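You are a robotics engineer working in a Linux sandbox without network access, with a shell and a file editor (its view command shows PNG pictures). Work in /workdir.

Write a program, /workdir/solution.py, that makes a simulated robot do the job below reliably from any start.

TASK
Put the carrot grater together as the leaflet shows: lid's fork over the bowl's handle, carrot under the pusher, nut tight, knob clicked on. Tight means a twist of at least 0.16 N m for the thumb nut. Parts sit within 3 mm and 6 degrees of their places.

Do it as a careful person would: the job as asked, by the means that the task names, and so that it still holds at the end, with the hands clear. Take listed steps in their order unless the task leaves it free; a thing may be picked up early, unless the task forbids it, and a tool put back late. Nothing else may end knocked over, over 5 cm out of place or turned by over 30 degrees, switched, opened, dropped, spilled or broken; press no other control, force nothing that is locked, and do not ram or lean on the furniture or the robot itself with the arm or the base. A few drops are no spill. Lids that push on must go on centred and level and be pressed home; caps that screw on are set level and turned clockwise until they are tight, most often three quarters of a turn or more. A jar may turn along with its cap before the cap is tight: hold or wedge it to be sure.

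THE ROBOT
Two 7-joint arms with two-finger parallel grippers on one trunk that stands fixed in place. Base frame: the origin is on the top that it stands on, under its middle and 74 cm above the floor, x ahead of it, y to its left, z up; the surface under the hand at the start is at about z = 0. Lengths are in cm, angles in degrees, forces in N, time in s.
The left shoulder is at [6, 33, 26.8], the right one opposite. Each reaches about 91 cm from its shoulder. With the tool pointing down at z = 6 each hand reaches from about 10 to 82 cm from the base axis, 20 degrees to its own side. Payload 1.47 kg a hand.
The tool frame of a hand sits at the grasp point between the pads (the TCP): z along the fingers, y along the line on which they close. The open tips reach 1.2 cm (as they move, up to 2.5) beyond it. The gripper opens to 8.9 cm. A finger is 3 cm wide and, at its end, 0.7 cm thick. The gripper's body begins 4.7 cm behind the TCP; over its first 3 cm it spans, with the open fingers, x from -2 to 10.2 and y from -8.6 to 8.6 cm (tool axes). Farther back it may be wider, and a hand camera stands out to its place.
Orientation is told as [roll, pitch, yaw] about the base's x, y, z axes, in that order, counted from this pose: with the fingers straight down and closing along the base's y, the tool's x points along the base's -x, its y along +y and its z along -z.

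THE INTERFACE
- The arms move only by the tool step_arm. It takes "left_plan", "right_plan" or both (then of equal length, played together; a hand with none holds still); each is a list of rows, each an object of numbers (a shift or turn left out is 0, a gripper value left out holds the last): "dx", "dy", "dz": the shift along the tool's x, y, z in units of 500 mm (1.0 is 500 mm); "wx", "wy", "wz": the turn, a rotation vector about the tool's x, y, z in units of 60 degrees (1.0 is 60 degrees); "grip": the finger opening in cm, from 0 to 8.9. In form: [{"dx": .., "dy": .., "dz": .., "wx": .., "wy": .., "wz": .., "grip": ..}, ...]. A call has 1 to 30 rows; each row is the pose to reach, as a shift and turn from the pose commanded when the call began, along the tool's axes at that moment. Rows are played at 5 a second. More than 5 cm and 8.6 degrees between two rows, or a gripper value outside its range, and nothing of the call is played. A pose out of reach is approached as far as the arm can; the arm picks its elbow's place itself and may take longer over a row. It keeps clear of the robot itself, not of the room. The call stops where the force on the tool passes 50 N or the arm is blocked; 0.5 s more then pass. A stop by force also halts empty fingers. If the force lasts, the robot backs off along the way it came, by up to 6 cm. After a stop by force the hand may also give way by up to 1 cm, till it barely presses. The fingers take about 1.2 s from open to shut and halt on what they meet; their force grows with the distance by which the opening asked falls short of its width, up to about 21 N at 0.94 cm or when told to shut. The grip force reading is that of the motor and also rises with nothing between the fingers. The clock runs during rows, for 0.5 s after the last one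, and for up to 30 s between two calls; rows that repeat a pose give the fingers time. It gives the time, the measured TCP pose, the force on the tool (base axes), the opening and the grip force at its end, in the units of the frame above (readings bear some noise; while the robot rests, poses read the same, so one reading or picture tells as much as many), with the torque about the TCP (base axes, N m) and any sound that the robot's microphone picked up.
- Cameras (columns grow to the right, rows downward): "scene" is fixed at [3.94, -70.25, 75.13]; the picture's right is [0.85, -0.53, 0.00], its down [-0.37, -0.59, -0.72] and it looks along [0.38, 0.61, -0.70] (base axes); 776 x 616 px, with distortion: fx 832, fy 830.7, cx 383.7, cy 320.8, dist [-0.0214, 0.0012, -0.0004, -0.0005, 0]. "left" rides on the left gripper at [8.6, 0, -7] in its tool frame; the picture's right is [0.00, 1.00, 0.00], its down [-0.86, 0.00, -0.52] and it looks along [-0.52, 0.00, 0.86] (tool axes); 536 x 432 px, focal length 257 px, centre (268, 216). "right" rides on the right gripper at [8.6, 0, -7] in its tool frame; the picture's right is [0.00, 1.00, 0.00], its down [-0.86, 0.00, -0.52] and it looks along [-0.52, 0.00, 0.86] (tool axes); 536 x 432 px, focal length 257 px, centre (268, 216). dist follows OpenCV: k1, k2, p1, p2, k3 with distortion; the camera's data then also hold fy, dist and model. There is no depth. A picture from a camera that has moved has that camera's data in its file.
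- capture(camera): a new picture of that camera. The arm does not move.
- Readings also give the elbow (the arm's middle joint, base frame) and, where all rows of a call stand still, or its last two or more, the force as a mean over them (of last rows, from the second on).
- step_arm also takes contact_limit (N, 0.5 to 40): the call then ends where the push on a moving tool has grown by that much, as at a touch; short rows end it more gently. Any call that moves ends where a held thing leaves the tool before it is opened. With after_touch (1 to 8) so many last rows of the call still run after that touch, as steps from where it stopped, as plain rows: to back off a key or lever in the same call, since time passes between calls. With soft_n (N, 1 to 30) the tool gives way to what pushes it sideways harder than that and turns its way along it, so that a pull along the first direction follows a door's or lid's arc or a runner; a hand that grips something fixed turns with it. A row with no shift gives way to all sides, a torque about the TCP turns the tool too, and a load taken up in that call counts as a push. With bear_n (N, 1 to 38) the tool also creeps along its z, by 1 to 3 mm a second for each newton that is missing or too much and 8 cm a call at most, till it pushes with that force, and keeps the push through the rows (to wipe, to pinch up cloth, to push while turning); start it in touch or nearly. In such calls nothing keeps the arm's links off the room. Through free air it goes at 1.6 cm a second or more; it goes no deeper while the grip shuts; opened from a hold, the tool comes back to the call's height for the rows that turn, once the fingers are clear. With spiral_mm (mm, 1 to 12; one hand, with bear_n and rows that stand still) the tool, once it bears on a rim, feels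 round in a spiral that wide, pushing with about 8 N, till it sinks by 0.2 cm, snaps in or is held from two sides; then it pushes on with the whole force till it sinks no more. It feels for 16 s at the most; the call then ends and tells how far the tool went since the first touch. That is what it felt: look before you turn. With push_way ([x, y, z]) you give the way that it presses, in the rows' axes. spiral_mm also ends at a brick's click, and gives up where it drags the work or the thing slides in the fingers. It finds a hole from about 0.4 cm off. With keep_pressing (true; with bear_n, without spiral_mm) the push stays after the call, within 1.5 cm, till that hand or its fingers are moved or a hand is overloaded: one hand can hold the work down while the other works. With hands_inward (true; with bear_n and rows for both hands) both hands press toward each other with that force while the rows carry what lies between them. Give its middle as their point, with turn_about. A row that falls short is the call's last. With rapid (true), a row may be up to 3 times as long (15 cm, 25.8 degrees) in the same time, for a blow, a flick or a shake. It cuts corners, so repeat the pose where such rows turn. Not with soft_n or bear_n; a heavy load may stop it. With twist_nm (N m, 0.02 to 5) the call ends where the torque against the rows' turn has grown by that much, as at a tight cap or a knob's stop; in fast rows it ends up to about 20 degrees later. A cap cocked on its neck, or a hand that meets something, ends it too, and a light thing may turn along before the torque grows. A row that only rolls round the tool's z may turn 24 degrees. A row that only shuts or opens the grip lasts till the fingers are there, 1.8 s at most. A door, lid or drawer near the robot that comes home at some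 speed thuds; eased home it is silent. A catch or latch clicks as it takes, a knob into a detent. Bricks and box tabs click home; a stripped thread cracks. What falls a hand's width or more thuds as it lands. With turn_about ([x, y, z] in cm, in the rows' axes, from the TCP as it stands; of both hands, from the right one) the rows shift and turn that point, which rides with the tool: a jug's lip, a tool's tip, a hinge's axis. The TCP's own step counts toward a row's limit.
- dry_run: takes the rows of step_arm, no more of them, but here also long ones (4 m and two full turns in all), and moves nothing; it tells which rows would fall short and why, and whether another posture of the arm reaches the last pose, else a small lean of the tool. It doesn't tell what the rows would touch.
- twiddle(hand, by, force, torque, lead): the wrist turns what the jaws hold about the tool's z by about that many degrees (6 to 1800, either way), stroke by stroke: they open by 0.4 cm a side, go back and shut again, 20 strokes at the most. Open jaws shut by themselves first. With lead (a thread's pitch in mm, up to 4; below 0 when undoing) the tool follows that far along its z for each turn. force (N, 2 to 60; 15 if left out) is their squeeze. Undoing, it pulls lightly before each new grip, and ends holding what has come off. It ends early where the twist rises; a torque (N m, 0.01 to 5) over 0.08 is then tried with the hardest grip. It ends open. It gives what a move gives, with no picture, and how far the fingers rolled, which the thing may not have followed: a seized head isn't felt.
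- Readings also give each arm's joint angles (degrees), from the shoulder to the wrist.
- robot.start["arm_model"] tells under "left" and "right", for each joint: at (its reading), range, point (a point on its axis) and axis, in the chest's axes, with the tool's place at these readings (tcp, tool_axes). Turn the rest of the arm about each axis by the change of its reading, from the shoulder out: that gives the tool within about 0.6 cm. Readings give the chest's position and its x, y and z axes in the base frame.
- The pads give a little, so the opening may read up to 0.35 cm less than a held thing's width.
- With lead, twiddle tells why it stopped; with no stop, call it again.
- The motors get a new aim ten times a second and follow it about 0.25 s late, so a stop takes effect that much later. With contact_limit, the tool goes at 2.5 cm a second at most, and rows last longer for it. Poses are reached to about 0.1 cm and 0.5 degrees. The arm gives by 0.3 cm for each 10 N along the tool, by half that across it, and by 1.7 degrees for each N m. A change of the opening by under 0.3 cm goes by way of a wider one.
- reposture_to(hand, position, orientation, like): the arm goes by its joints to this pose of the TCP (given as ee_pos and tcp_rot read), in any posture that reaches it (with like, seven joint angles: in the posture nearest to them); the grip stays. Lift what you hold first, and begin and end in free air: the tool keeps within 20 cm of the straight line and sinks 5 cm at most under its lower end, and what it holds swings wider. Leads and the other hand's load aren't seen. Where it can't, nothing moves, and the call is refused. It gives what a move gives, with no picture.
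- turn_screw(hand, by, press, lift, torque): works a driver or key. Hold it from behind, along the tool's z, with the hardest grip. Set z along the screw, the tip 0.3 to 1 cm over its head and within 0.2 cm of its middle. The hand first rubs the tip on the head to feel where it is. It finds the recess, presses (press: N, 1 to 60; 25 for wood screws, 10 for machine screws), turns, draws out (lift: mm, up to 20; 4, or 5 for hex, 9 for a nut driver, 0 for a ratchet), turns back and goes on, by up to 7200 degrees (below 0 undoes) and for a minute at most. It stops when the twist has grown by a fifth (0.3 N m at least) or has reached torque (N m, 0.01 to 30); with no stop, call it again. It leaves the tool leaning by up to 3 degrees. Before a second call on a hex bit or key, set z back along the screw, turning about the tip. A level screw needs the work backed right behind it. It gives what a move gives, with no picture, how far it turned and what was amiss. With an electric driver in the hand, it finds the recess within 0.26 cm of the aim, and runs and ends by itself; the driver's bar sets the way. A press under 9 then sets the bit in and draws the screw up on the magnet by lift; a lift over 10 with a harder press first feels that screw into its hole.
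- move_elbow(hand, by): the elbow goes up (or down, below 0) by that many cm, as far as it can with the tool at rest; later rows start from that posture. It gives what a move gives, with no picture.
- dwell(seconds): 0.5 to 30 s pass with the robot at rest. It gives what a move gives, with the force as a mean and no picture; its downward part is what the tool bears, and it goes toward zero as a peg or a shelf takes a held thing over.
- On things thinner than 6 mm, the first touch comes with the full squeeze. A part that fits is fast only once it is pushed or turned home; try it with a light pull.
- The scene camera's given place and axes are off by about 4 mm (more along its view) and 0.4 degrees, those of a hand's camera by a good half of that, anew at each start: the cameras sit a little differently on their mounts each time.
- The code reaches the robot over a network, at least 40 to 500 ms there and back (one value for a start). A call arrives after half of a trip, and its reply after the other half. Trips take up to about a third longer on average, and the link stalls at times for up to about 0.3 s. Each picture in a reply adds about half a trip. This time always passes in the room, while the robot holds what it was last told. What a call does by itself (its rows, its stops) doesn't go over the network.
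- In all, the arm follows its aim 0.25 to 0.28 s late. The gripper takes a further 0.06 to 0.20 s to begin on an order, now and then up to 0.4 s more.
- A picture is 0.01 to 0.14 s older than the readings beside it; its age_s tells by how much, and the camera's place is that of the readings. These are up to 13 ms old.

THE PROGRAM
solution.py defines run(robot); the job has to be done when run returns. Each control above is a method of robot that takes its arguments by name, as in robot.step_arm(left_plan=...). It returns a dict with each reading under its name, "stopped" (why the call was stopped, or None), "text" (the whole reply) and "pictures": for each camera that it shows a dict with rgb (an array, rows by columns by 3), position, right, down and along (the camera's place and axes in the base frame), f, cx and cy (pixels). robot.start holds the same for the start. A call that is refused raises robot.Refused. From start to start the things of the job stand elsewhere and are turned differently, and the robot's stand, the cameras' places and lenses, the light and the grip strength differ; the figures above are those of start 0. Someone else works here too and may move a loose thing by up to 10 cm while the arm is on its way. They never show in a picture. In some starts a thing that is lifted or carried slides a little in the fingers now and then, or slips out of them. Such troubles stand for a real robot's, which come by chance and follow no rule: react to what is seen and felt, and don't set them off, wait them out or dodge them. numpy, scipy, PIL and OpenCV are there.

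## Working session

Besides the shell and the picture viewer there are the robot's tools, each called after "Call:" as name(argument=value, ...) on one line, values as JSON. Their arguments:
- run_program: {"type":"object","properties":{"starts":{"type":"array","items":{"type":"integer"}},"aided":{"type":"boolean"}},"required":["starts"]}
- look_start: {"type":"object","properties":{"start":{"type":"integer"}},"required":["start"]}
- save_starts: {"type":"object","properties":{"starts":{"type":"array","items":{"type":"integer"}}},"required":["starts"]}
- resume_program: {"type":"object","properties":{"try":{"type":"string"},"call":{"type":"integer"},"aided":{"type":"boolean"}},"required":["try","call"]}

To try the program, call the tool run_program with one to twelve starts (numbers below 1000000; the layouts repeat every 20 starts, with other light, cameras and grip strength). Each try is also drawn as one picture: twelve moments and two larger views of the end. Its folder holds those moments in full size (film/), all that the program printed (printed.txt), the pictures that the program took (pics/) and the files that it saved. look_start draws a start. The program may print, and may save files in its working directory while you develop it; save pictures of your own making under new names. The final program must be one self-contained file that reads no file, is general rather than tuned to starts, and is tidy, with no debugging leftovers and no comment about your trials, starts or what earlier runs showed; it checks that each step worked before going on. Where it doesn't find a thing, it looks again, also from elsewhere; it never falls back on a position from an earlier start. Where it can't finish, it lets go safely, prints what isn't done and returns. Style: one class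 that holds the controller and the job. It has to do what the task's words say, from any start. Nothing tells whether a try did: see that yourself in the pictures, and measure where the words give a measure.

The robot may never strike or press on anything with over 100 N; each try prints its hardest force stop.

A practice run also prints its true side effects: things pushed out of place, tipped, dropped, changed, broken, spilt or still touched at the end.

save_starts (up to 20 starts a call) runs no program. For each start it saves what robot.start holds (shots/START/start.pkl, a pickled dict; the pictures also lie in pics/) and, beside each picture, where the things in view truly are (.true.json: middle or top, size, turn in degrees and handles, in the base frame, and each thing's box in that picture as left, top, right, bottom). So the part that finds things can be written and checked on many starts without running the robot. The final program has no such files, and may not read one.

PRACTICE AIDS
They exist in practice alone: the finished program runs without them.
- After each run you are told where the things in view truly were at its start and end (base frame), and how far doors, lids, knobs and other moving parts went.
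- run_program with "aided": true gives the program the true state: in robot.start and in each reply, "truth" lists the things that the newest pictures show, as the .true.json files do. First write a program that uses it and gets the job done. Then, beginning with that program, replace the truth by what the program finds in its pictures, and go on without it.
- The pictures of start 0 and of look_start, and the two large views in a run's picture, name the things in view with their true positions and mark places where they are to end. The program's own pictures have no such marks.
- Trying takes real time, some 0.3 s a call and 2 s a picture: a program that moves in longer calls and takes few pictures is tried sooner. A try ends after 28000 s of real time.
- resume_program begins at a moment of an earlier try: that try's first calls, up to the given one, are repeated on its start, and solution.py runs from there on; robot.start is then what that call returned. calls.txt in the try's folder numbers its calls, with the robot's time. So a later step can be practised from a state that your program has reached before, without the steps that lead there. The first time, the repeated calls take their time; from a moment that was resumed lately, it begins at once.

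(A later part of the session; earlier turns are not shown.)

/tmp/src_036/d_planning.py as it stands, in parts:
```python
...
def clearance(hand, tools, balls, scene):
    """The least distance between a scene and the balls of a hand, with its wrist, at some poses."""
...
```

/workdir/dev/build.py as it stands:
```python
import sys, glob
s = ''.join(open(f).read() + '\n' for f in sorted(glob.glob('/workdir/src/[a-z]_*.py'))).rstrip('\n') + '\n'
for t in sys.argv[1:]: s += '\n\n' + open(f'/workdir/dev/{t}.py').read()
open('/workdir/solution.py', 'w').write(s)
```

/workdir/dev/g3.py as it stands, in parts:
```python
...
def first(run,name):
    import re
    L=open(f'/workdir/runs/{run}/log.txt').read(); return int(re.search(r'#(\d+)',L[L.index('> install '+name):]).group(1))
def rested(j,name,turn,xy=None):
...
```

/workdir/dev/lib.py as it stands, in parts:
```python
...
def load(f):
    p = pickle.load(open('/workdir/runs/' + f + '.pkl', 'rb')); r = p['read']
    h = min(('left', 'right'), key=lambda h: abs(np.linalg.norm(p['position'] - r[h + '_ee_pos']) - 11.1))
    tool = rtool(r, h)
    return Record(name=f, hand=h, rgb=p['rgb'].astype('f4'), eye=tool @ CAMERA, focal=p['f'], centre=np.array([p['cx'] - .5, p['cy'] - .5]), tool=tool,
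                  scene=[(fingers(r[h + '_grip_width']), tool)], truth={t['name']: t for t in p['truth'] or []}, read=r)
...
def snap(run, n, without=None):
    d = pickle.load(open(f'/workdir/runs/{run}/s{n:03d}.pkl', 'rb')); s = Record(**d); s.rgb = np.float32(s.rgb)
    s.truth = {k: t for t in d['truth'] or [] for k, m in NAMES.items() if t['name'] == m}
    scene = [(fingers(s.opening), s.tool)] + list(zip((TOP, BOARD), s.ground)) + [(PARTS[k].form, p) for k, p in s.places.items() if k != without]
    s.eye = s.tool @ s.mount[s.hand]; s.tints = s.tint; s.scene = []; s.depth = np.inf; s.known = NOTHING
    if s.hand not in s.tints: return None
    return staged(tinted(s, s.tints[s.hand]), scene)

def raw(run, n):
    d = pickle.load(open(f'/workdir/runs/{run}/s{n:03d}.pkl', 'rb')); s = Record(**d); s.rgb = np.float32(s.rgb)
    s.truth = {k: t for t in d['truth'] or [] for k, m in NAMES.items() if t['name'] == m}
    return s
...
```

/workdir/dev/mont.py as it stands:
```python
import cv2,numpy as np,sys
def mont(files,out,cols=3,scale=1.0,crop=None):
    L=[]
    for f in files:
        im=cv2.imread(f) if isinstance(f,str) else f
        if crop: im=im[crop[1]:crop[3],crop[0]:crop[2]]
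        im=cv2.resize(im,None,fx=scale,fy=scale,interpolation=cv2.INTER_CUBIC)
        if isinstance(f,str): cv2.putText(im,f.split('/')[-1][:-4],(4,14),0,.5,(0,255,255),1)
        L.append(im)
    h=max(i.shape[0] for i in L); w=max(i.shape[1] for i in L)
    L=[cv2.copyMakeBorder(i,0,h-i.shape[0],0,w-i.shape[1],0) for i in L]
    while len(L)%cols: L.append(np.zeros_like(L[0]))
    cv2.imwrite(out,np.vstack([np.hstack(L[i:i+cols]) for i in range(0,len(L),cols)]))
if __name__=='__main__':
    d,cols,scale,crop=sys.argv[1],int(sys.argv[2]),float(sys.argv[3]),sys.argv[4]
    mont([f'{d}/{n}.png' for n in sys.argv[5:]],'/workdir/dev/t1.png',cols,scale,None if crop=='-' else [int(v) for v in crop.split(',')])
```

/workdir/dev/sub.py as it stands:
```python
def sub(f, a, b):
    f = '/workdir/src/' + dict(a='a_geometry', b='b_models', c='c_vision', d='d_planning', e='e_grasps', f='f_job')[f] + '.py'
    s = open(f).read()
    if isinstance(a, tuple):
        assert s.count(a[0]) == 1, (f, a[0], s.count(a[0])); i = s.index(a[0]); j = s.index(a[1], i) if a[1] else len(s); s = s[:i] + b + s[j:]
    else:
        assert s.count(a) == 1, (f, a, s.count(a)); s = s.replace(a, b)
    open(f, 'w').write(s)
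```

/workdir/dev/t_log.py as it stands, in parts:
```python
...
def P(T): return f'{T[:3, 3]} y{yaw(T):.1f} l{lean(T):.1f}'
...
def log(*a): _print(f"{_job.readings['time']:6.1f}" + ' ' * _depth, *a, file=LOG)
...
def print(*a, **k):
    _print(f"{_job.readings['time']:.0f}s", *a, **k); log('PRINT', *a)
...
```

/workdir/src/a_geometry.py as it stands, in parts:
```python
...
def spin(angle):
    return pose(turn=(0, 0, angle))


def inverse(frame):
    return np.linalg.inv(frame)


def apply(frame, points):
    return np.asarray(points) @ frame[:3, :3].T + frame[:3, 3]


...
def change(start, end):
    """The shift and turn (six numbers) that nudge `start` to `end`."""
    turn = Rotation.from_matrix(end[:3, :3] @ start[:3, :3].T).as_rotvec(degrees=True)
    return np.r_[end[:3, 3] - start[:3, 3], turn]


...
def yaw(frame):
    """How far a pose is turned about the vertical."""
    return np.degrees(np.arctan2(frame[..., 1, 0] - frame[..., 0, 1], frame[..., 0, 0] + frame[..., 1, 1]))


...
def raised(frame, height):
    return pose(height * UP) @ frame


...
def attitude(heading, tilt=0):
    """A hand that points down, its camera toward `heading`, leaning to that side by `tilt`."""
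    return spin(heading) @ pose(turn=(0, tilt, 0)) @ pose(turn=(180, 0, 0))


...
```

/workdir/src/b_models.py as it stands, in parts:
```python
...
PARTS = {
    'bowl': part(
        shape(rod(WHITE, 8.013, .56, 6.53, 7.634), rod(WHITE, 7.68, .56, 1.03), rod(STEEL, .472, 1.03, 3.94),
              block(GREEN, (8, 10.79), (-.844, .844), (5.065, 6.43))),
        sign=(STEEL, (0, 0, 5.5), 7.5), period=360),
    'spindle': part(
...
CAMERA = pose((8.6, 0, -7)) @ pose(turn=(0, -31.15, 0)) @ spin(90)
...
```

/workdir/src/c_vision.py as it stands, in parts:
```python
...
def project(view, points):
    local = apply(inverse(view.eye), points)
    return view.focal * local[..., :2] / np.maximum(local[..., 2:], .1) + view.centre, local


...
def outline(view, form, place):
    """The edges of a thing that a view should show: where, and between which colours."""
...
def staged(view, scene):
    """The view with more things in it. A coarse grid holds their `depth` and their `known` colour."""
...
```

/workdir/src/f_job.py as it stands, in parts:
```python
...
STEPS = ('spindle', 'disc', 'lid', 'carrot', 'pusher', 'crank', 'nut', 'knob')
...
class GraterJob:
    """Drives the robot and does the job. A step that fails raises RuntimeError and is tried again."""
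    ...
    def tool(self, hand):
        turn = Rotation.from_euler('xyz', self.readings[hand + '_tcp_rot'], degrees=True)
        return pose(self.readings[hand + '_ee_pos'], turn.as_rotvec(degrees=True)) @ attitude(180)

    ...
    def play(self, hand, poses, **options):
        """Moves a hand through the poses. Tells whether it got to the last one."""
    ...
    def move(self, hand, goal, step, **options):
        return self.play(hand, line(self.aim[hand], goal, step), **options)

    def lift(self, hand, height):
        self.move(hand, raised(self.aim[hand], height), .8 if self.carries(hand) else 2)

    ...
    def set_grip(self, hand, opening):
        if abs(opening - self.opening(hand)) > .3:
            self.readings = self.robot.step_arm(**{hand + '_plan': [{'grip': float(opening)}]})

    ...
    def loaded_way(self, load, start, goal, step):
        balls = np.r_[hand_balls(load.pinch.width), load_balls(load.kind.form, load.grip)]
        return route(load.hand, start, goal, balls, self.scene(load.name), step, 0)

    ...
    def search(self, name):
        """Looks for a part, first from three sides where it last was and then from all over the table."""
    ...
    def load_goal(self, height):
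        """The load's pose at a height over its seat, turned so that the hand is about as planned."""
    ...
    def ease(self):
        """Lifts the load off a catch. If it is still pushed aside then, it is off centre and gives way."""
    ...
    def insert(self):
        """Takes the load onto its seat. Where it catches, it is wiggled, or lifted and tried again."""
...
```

```bash
cd /workdir; export OMP_NUM_THREADS=1 OPENBLAS_NUM_THREADS=1; cat > /tmp/r2.py <<'E'
import sys; sys.path.insert(0,'/workdir/dev')
from lib import *
ims=[]
for n in (76,77,78,80,98,99,100):
    s=raw('037_start67',n); nx=raw('037_start67',n+1)
    print(n,{k:(t['centre'],t['yaw'],t['tilt']) for k,t in s.truth.items() if k in('spindle','crank','nut')}, apply(nx.places['spindle'],(0,0,15.38)), apply(nx.places['crank'],(0,0,1.49)))
    v=snap('037_start67',n,'spindle'); v=staged(v,[(PARTS['nut'].form,s.tool@s.load[1])])
    e=outline(v,PARTS['spindle'].form,nx.places['spindle'])
    c=project(v,apply(nx.places['spindle'],(0,0,14.6)))[0].astype(int); r=32; sc=8
    im=cv2.resize(v.rgb[c[1]-r:c[1]+r,c[0]-r:c[0]+r,::-1].clip(0,255).astype('u1'),None,fx=sc,fy=sc,interpolation=cv2.INTER_CUBIC)
    for p in e.pixels: cv2.circle(im,tuple(np.round(((p-(c-r)+.5)*sc-.5)*16).astype(int)),24,(255,0,255),-1,cv2.LINE_AA,4)
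    ims.append(im)
ims.append(ims[0]*0)
cv2.imwrite('/tmp/a.png',np.vstack([np.hstack(ims[:4]),np.hstack(ims[4:])]))
E
python3 /tmp/r2.py
```

```text
76 {'spindle': ([39.2, -16.9, 9.5], -88.0, 1), 'crank': ([39.3, -19.6, 15.8], -88.0, 3), 'nut': ([39.2, -16.8, 19.3], 105.0, 0)} [ 39.267 -16.742  17.169] [ 39.213 -16.888  16.09 ]
77 {'spindle': ([39.2, -16.9, 9.5], -88.0, 1), 'crank': ([39.3, -19.6, 15.8], -88.0, 3), 'nut': ([39.3, -16.7, 18.3], 105.0, 0)} [ 39.238 -16.61   17.167] [ 39.213 -16.888  16.09 ]
78 {'spindle': ([39.2, -16.9, 9.5], -88.0, 1), 'crank': ([39.3, -19.6, 15.8], -88.0, 3), 'nut': ([39.3, -16.5, 18.3], 105.0, 1)} [ 39.3   -16.551  17.166] [ 39.213 -16.888  16.09 ]
80 {'spindle': ([39.2, -16.9, 9.5], -88.0, 0), 'crank': ([39.3, -19.7, 15.8], -88.0, 3), 'nut': ([39.4, -16.5, 18.4], 106.0, 1)} [ 39.272 -16.455  17.164] [ 39.213 -16.888  16.09 ]
98 {'spindle': ([39.2, -17.0, 9.5], -88.0, 0), 'crank': ([39.3, -19.8, 15.8], -88.0, 4), 'nut': ([39.1, -17.0, 19.4], 136.0, 0)} [ 39.248 -16.936  17.17 ] [ 39.209 -17.057  16.101]
99 {'spindle': ([39.2, -17.0, 9.5], -88.0, 0), 'crank': ([39.3, -19.8, 15.8], -88.0, 4), 'nut': ([39.3, -16.8, 18.3], 136.0, 0)} [ 39.251 -16.8    17.169] [ 39.209 -17.057  16.101]
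100 {'spindle': ([39.2, -17.0, 9.5], -88.0, 0), 'crank': ([39.3, -19.8, 15.8], -88.0, 4), 'nut': ([39.2, -16.8, 18.4], 136.0, 0)} [ 39.255 -16.986  17.17 ] [ 39.209 -17.057  16.101]
```

View /tmp/a.png

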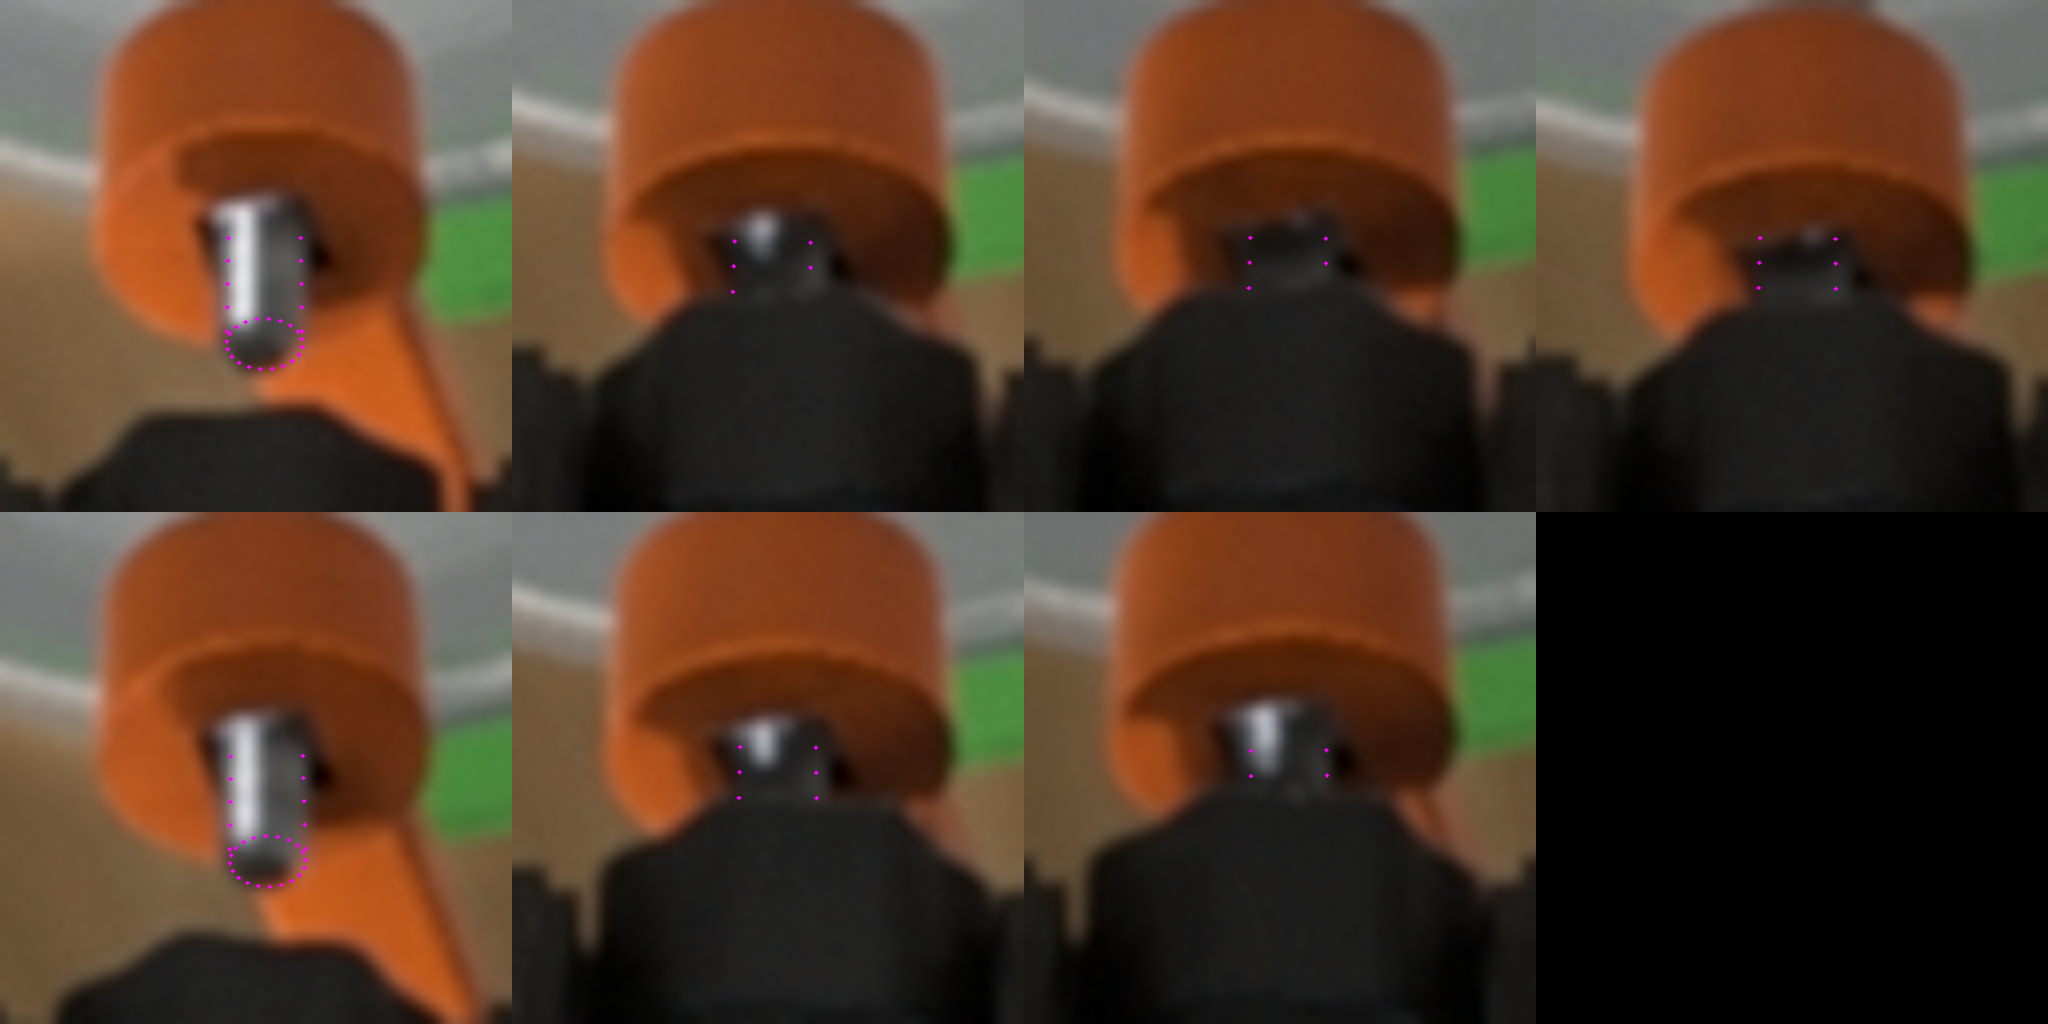

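```bash
cd /workdir; dev/lg 037_start79 "> install nut" "> tighten" 600 | grep  "refit\|#\|height_over\|play\|ease" | sed -E 's/fit_held rec rec \[[^]]*\] h[-0-9]+ t[-0-9]+ <1> [0-9.]+ = /held /; s/stopped in row [0-9]+ \([a-z]+ hand\): //; s/F \[.*H/H/' | cut -c1-150 | head -50; dev/lg 037_start79 "> install spindle" "> install disc" 600 | grep -v reaches | sed -E 's/fit_held rec rec \[[^]]*\] h[-0-9]+ t[-0-9]+ <1> [0-9.]+ = /held /; s/stopped in row [0-9]+ \([a-z]+ hand\): //; s/T \[.*H/H/' | cut -c1-170 | head -60
```

```text
 731.4 #67 right [ 22.98 -11.04 8.93] h27 t0 TRUE [23.1, -10.9, 1.7] y87.0 t0
 738.6 #68 right [ 23.11 -10.87 3.83] h26 t-0 TRUE [23.1, -10.9, 1.7] y87.0 t0
 743.0 #69 right [ 23.1 -10.87 8.75] h25 t0 TRUE [23.1, -10.9, 6.6] y95.0 t0
 750.5 #70 right [39.18 -6.88 21.62] h45 t0 TRUE [39.2, -6.9, 19.7] y113.0 t1
 750.5 refit spindle <1> <1> = True fit([39.18 -6.98 1.73] y136.1 l0.5 s0.65 e44)
 756.3 play right <21> = False c2.5 at [39.36 -6.82 19.84] h45 t0 off [-0.01 -0.02 -0.74] H [0.02 0.02 0.49]
 758.9 ease = None H [-0.01 0. 0.97] F [-0.5, -0.1, -0.8] bias [0. 0. 0.] 
 758.9 #71 right [39.33 -6.84 20.32] h45 t0 TRUE [39.3, -6.8, 18.4] y113.0 t1
 758.9 refit spindle <1> <1> = True fit([39.18 -6.98 1.73] y136.1 l0.5 s0.76 e28)
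 763.4 play right <15> = False c2.5 at [39.35 -6.75 19.84] h45 t0 off [ 0.03 -0.13 -0.77] H [-0.03 0.14 0.52]
 766.0 ease = None H [-0.04 0.1 0.93] F [-0.5, -1.0, -0.1] bias [0. 0. 0.] 
 766.0 #72 right [39.34 -6.79 20.25] h45 t0 TRUE [39.4, -6.8, 18.3] y113.0 t1
 766.0 refit spindle <1> <1> = True fit([39.19 -6.98 1.73] y136.0 l0.6 s0.74 e27)
 770.1 play right <15> = False c2.5 at [39.38 -6.9 19.82] h45 t0 off [-0.07 -0.06 -0.76] H [-0.02 -0.03 0.51]
 772.7 ease = None H [-0.06 -0.03 0.93] F [0.1, 0.3, -0.9] bias [0. 0. 0.] 
 772.7 #73 right [39.34 -6.9 20.24] h45 t0 TRUE [39.4, -6.9, 18.3] y113.0 t1
 772.7 refit spindle <1> <1> = True fit([39.19 -6.98 1.73] y136.2 l0.6 s0.74 e28)
 776.8 play right <15> = False c2.5 at [39.38 -6.76 19.83] h47 t0 off [-0.03 -0.07 -0.78] H [0.03 0.07 0.53]
 779.4 ease = None H [-0. 0.07 0.91] F [0.1, -0.6, -0.9] bias [0. 0. 0.] 
 779.4 #74 right [39.35 -6.76 20.21] h47 t0 TRUE [39.4, -6.8, 18.3] y115.0 t1
 779.4 refit spindle <1> <1> = True fit([39.19 -6.98 1.73] y136.2 l0.6 s0.76 e28)
 783.5 play right <14> = False c2.5 at [39.45 -6.75 19.83] h45 t0 off [-0.02 -0. -0.79] H [0.1 0.09 0.54]
 786.1 ease = None H [0.05 0.15 1.02] F [0.6, -0.2, 0.1] bias [0. 0. 0.] 
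 786.1 #75 right [39.4 -6.69 20.31] h45 t0 TRUE [39.4, -6.7, 18.4] y113.0 t1
 786.1 refit spindle <1> <1> = True fit([39.19 -6.98 1.73] y136.1 l0.6 s0.79 e29)
 790.6 play right <16> = False c2.5 at [39.38 -6.84 19.84] h43 t0 off [-0.03 0.01 -0.81] H [ 0.05 -0.01 0.56]
 793.1 ease = None H [0.06 0.07 1. ] F [-0.6, 0.5, 0.0] bias [0. 0. 0.] 
 793.1 #76 right [39.39 -6.76 20.28] h43 t0 TRUE [39.4, -6.8, 18.4] y111.0 t2
 793.1 refit spindle <1> <1> = True fit([39.19 -6.98 1.73] y136.1 l0.6 s0.76 e29)
 797.7 play right <15> = False c2.5 at [39.32 -6.77 19.84] h45 t0 off [-0.05 0.02 -0.81] H [-0.02 0.07 0.56]
 800.2 ease = None H [-0.07 0.1 0.97] F [0.2, 0.1, 0.7] bias [0. 0. 0.] 
 800.2 #77 right [39.27 -6.74 20.25] h45 t0 TRUE [39.3, -6.8, 18.3] y113.0 t2
 800.2 refit spindle <1> <1> = True fit([39.19 -6.98 1.73] y136.2 l0.7 s0.78 e28)
 804.7 play right <15> = False c2.5 at [39.37 -6.88 19.82] h45 t1 off [ 0.03 0.01 -0.8 ] H [ 0.05 -0.11 0.55]
 807.2 ease = None H [ 0.04 -0.12 0.97] F [0.9, -0.5, 1.1] bias [0. 0. 0.] 
 807.2 #78 right [39.36 -6.89 20.24] h45 t1 TRUE [39.4, -6.9, 18.3] y113.0 t2
 807.2 refit spindle <1> <1> = True fit([39.19 -6.98 1.73] y136.1 l0.7 s0.73 e30)
 812.5 play right <15> = False c2.5 at [39.21 -6.95 19.29] h45 t1 off [-0.02 -0.05 -0.27] H [-0.16 -0.11 0.02]
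 819.7 #79 right [39.21 -6.98 22.86] h90 t0 TRUE [39.2, -7.0, 17.3] y113.0 t0
 824.1 #80 right [39.1 -7. 22.91] h15 t-0 TRUE [39.2, -7.0, 17.3] y113.0 t0
 828.5 #81 right [39.15 -6.95 22.99] h-60 t0 TRUE [39.2, -7.0, 17.3] y113.0 t0
 828.5 refit lid <3> = True fit([39.21 -6.97 6.2 ] y-89.4 l1.1 s0.73 e1048)
 828.5 refit bowl <3> = True fit([39.18 -6.97 0.94] y-90.1 l0.0 s0.77 e59)
 828.5 refit spindle <3> = True fit([39.21 -6.97 1.73] y159.2 l0.1 s0.64 e50)
 828.5 refit crank <3> = True fit([39.26 -6.94 14.55] y-94.4 l4.1 s0.66 e545)
 828.5 height_over_seat nut <3> <2> = 0.04 fit([39.22 -6.98 16.57] y21.2 l0.5 s0.62 e516)
 106.9 > install spindle
 106.9 > pick spindle
 106.9 plan spindle = plan(left [57.17 24.31 4.15] h-3 t-13 -> [22.39 7.49 5.2 ] h-93 t-12 spare 2.0 cost 1.3 DETOUR) 
 143.1 #17 left [57.29 24.36 9.14] h-3 t-14 TRUE [64.7, 24.0, 1.3] y48.0 t98
 143.1 settle <1> = fit([57.09 24.32 2.27] y-9.7 l97.7 s0.76 e343 sc1.10) 
 143.1 plan spindle = plan(left [57.21 24.32 4.21] h-3 t-12 -> [22.37 7.49 5.2 ] h-93 t-12 spare 2.0 cost 0.3 DETOUR) 
 152.0 #18 left [57.07 24.4 4.27] h-3 t-12 TRUE [64.7, 24.0, 1.3] y48.0 t98
 154.0 set_grip left 0 = None 2.17 F 28.0
 156.6 #19 left [57.13 24.31 9.24] h-3 t-12 TRUE [64.8, 23.8, 6.2] y46.0 t98
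 156.6 fit_held rec rec [-0.35 -0. 1.93] y173.1 l70.5 <1> 1.40 = fit([-0.36 0. 1.95] y173.4 l70.6 s0.71 e285) moved [-0. 0. 0.01 -0.45 0.07 0.64]
 156.6 > set_down 
 177.5 play left <29> = False c2.5 at [22.31 7.48 5.27] h-92 t-12 off [-0.02 0.02 -1.31] F [-0.4, 0.4, 0.5] H [-16.85 14.4 1.51]
 177.5 > let_go 
 181.1 > pick spindle
 194.2 plan spindle = plan(right [21.78 -4.64 4.21] h87 t-42 -> [38.82 -9.4 13.64] h-98 t55 spare 2.2 cost 3.7) 
 208.6 #20 right [21.82 -4.64 9.17] h87 t-43 TRUE [22.0, -0.2, 2.3] y-43.0 t98
 208.6 settle <1> = fit([22.36 7.48 3.27] y-99.7 l97.7 s0.63 e362 sc0.97) 
 208.6 plan spindle = plan(right [21.82 -2.85 3.93] h87 t-43 -> [37.15 -6.69 11.94] h172 t55 spare 2.2 cost 2.3) 
 214.9 #21 right [21.79 -2.8 4.08] h87 t-43 TRUE [22.0, -0.2, 2.3] y-43.0 t98
 216.6 set_grip right 0 = None 1.17 F 28.2
 219.2 #22 right [21.82 -2.79 8.98] h87 t-43 TRUE [22.0, -0.2, 7.2] y-44.0 t98
 219.2 held fit([ 7.04 -0.01 7.58] y-6.6 l125.2 s0.64 e362) moved [ 0.03 -0.01 -0.04 -0.17 0.1 0.11]
 219.2 > insert 
 237.5 #23 right [37. -6.67 16.79] h172 t55 TRUE [39.2, -7.0, 14.4] y169.0 t3
 237.5 held fit([ 6.79 -0.02 7.87] y-6.1 l127.3 s0.65 e349) moved [-0.25 -0.01 0.28 -0.42 -2.06 -0.31]
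 237.5 refit bowl <1> <1> = True fit([39.24 -7.03 0.97] y-89.7 l0.0 s0.63 e389)
 243.1 play right <29> = False c2.5 at [37.11 -6.62 15.11] h172 t53 off [ 0.02 -0.04 -3.42] F [0.0, -0.1, -0.3] H [0.01 0.08 3.17]
 245.7 ease = None H [0.05 0.09 3.62] F [1.2, -0.1, -0.8] bias [ 0.13 -0.01 0. ] 
 245.7 #24 right [37.15 -6.62 15.56] h172 t53 TRUE [39.2, -6.9, 13.1] y169.0 t1
 245.7 held fit([ 6.72 -0.03 8. ] y-5.6 l128.2 s0.72 e348) moved [-0.08 -0.01 0.13 -0.38 -0.9 -0.3 ]
 245.7 refit bowl <1> <1> = True fit([39.21 -7.04 0.96] y-89.5 l0.0 s0.55 e419)
 250.1 play right <24> = False c2.5 at [37.23 -6.64 15. ] h172 t52 off [ 0.01 -0.04 -3.27] F [0.6, -0.1, -0.2] H [0.08 0.04 3.01]
 252.7 ease = None H [0.13 0.07 3.43] F [0.8, -0.3, -0.6] bias [ 0.13 -0.01 0. ] 
 252.7 #25 right [37.26 -6.62 15.42] h172 t52 TRUE [39.3, -6.9, 12.9] y170.0 t0
 252.7 held fit([ 6.7 -0.03 8.04] y-5.3 l128.6 s0.70 e349) moved [-0.02 -0.01 0.04 -0.29 -0.4 -0.26]
 252.7 refit bowl <1> <1> = True fit([39.24 -7. 0.95] y-89.4 l0.0 s0.60 e423)
 256.4 play right <22> = False c2.5 at [37.4 -6.65 15.12] h172 t51 off [ 0.01 -0.02 -3.37] F [-1.1, -0.2, -0.5] H [0.18 0.02 3.11]
 259.0 ease = None H [0.22 0.04 3.65] F [-0.7, 0.7, -0.4] bias [ 0.13 -0.01 0. ] 
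 259.0 #26 right [37.42 -6.64 15.66] h172 t51 TRUE [39.4, -6.9, 13.2] y170.0 t0
 259.0 held fit([ 6.71 -0.04 8.03] y-5.0 l128.7 s0.73 e349) moved [ 0.01 -0.01 -0.01 -0.26 -0.08 -0.25]
 259.0 refit bowl <1> <1> = True fit([39.22 -7.04 0.94] y-89.4 l0.0 s0.60 e412)
 263.9 play right <24> = False c2.5 at [37.33 -6.72 14.99] h173 t51 off [-0.03 -0.03 -3.24] F [-0.3, -0.4, 0.2] H [0.13 0.04 2.98]
 266.5 ease = None H [0.16 0.05 3.46] F [0.6, -0.5, -1.3] bias [ 0.13 -0.01 0. ] 
 266.5 #27 right [37.35 -6.71 15.46] h173 t51 TRUE [39.3, -7.0, 13.0] y171.0 t0
 266.5 held fit([ 6.7 -0.04 8.04] y-4.7 l128.8 s0.74 e348) moved [-0. 0. 0.01 -0.24 -0.11 -0.2 ]
 266.5 refit bowl <1> <1> = True fit([39.23 -7.03 0.94] y-89.5 l0.0 s0.60 e416)
 273.5 play right <22> = False c2.5 at [37.2 -6.66 12. ] h172 t51 off [ 0.01 -0.01 -0.25] F [-0.1, 0.3, 0.1] H [-0.01 -0.03 0. ]
 273.5 > let_go 
 276.5 > look_over 
 284.8 #28 right [39.25 -6.94 22.95] h91 t0 TRUE [39.2, -7.0, 9.5] y170.0 t0
 289.1 #29 right [39.24 -7. 22.95] h16 t-0 TRUE [39.2, -7.0, 9.5] y170.0 t0
 293.5 #30 right [39.24 -7.02 23.02] h-60 t-0 TRUE [39.2, -7.0, 9.5] y170.0 t0
 293.5 refit bowl <3> = True fit([39.17 -6.99 0.94] y-90.0 l0.0 s0.81 e1155)
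 293.5 look_over = <3> 
 293.5 height_over_seat spindle <3> <2> = -0.02 fit([39.14 -7.01 1.72] y-10.7 l0.1 s0.71 e718)
 293.5 sits spindle = True 
 293.5 > install disc
```

```bash
cd /workdir; export OMP_NUM_THREADS=1 OPENBLAS_NUM_THREADS=1; cat > /tmp/r3.py <<'E'
import sys,re,os; sys.path.insert(0,'/workdir/dev')
from lib import *
np.set_printoptions(precision=2,suppress=True,sign=' ',floatmode='fixed')
for d in sorted(glob.glob('/workdir/runs/03[67]_start*')):
    run=os.path.basename(d); L=open(d+'/log.txt').read()
    if '> install nut' not in L: continue
    seg=L[L.index('> install nut'):]; seg=seg[seg.index('> insert'):]; seg=seg[:seg.index('> let_go')]
    n=int(re.search(r'#(\d+)',seg).group(1)); a=raw(run,n); b=raw(run,n+1)
    R=spin(-yaw(a.tool@attitude(0)))[:3,:3]
    t0=apply(a.places['spindle'],(0,0,15.38)); t1=apply(b.places['spindle'],(0,0,15.38))
    Hs=[np.array(h.split(),float) for h in re.findall(r'play .* H \[([^]]*)\]',seg)]
    print(run[4:], a.hand[0], 'tilt %3.0f'%np.degrees(np.arctan2(-a.tool[2,0],-a.tool[2,2])), 'z %.2f'%a.places['spindle'][2,3], 'refit',(R@(t1-t0))[:2], 'n',len(Hs),'first',R@Hs[0],'last',R@Hs[-1], 'mount',change(CAMERA,a.mount[a.hand])[:3])
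E
python3 /tmp/r3.py
```

```text
start40 l tilt   1 z 1.86 refit [-0.19 -0.02] n 1 first [-0.00  0.01  0.00] last [-0.00  0.01  0.00] mount [ 0.15 -0.10 -0.04]
start41 r tilt  30 z 1.79 refit [ 0.24  0.03] n 3 first [ 0.01  0.00  0.53] last [-0.11 -0.02 -0.02] mount [-0.01 -0.07  0.55]
start42 r tilt  30 z 1.73 refit [-0.02  0.06] n 1 first [-0.02 -0.01  0.13] last [-0.02 -0.01  0.13] mount [ 0.09 -0.19  0.21]
start45 r tilt   0 z 1.78 refit [-0.08 -0.04] n 2 first [-0.10  0.01  0.53] last [ 0.01 -0.05 -0.02] mount [-0.45  0.10  0.29]
start50 r tilt   0 z 1.82 refit [-0.00 -0.01] n 1 first [-0.01 -0.00 -0.01] last [-0.01 -0.00 -0.01] mount [-0.08 -0.08 -0.17]
start51 r tilt   0 z 1.84 refit [ 0.01  0.10] n 1 first [ 0.05 -0.04 -0.01] last [ 0.05 -0.04 -0.01] mount [-0.36 -0.24  0.51]
start53 r tilt   0 z 1.76 refit [-0.08 -0.05] n 1 first [ 0.02 -0.01  0.03] last [ 0.02 -0.01  0.03] mount [ 0.13  0.05 -0.02]
start55 r tilt   2 z 1.87 refit [ 0.01  0.07] n 1 first [-0.01 -0.02 -0.03] last [-0.01 -0.02 -0.03] mount [ 0.18  0.06  0.24]
start57 r tilt   0 z 1.82 refit [-0.04  0.03] n 1 first [-0.01  0.04 -0.04] last [-0.01  0.04 -0.04] mount [ 0.10 -0.12 -0.06]
start58 r tilt  30 z 1.86 refit [ 0.22  0.04] n 3 first [ 0.01 -0.02  0.53] last [-0.16  0.05 -0.05] mount [ 0.09 -0.13 -0.07]
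start59 r tilt   0 z 1.84 refit [-0.02  0.05] n 1 first [-0.04  0.04 -0.20] last [-0.04  0.04 -0.20] mount [ 0.10  0.13 -0.01]
start61 r tilt  30 z 1.80 refit [ 0.21  0.01] n 3 first [-0.01 -0.08  0.58] last [-0.16  0.03 -0.03] mount [-0.02 -0.50  0.47]
start63 r tilt   0 z 1.86 refit [-0.06  0.00] n 1 first [-0.01  0.05 -0.02] last [-0.01  0.05 -0.02] mount [-0.22 -0.39 -0.19]
start64 r tilt   0 z 1.76 refit [-0.02  0.04] n 1 first [ 0.03 -0.04  0.00] last [ 0.03 -0.04  0.00] mount [ 0.15 -0.17  0.03]
start66 r tilt   0 z 1.77 refit [-0.08 -0.01] n 1 first [ 0.02 -0.11  0.02] last [ 0.02 -0.11  0.02] mount [-0.15 -0.25  0.08]
start67 r tilt  15 z 1.79 refit [ 0.09 -0.05] n 17 first [ 0.10 -0.10  0.60] last [-15.47   8.54 -15.61] mount [ 0.09  0.06 -0.11]
start68 r tilt  -0 z 1.79 refit [-0.12  0.00] n 1 first [-0.01  0.01  0.03] last [-0.01  0.01  0.03] mount [-0.03  0.14 -0.03]
start70 r tilt   0 z 1.82 refit [-0.07 -0.08] n 1 first [ 0.08 -0.04  0.03] last [ 0.08 -0.04  0.03] mount [-0.15 -0.10  0.02]
start72 r tilt   0 z 1.80 refit [-0.06 -0.06] n 2 first [ 0.05  0.04  0.54] last [ 0.08 -0.01 -0.02] mount [-0.10  0.14  0.17]
start74 r tilt   0 z 1.77 refit [-0.01  0.02] n 1 first [ 0.03 -0.03  0.00] last [ 0.03 -0.03  0.00] mount [-0.13  0.08  0.12]
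start76 r tilt  15 z 1.89 refit [ 0.18  0.03] n 3 first [-0.07  0.08  0.51] last [-0.05  0.07 -0.06] mount [ 0.13  0.01 -0.37]
start78 r tilt  30 z 1.83 refit [ 0.21  0.16] n 3 first [ 0.05 -0.09  0.50] last [-0.14 -0.08 -0.03] mount [ 0.11 -0.14  0.15]
start79 r tilt   0 z 1.73 refit [ 0.06  0.04] n 9 first [ 0.03 -0.00  0.49] last [-0.19  0.04  0.02] mount [-0.08  0.05  0.04]
```

```bash
cd /workdir; export OMP_NUM_THREADS=1 OPENBLAS_NUM_THREADS=1; cat > /tmp/ed.py <<'E'
import sys; sys.path.insert(0,'/workdir/dev')
from sub import sub
sub('d', '''    margin = min(1.5, clearance(hand, [start, end], balls, scene)) - .2
''', '''    room = min(1.5, clearance(hand, [start, end], balls, scene))
''')
sub('d', '''    for level, retreat in sorted(ways, key=sum):
''', '''    for margin, (level, retreat) in product((room - .2, room - .7), sorted(ways, key=sum)):
''')
sub('f', '''                misses = 0
            else:
                self.ease()
''', '''                misses = 0
            elif height > catches[0][0] - .3:
                self.lift(load.hand, 1.5)       # far enough to see the tip that it rested on
            else:
                self.ease()
''')
E
python3 /tmp/ed.py
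cat > dev/t_drop.py <<'E'
_insert = GraterJob.insert
_todo = None
def insert_(j):
    global _todo, _rng
    if _todo is None:
        _rng = np.random.default_rng(int(abs(j.robot.start['right_ee_pos'][0] * 100 + j.robot.start['left_ee_pos'][1] * 1e4 + j.robot.start['pictures']['scene']['position'][0] * 1e5)))
        _todo = list(_rng.choice(STEPS, 3, replace=False))
    load = j.load
    if load.name in _todo:
        _todo.remove(load.name)
        poses = j.loaded_way(load, j.aim[load.hand], j.load_goal(load.kind.catches[0][0] + 1.5) @ inverse(load.grip), 1)
        n = min(int(_rng.uniform(2, 38)), len(poses) - 2)
        j.play(load.hand, poses[:n])
        print(f'TEST DROP {load.name} from {P(j.tool(load.hand) @ load.grip)}')
        j.set_grip(load.hand, load.pinch.width + .8)
        j.robot.dwell(seconds=1)
        j.move(load.hand, raised(j.aim[load.hand], 1), 1) if False else None
        j.set_grip(load.hand, 0)
        j.play(load.hand, poses[n:])
    _insert(j)
GraterJob.insert = insert_
E
python3 dev/build.py t_log t_drop; python3 -c "import solution" && rm -f log.txt
```

```text
(no output)
```

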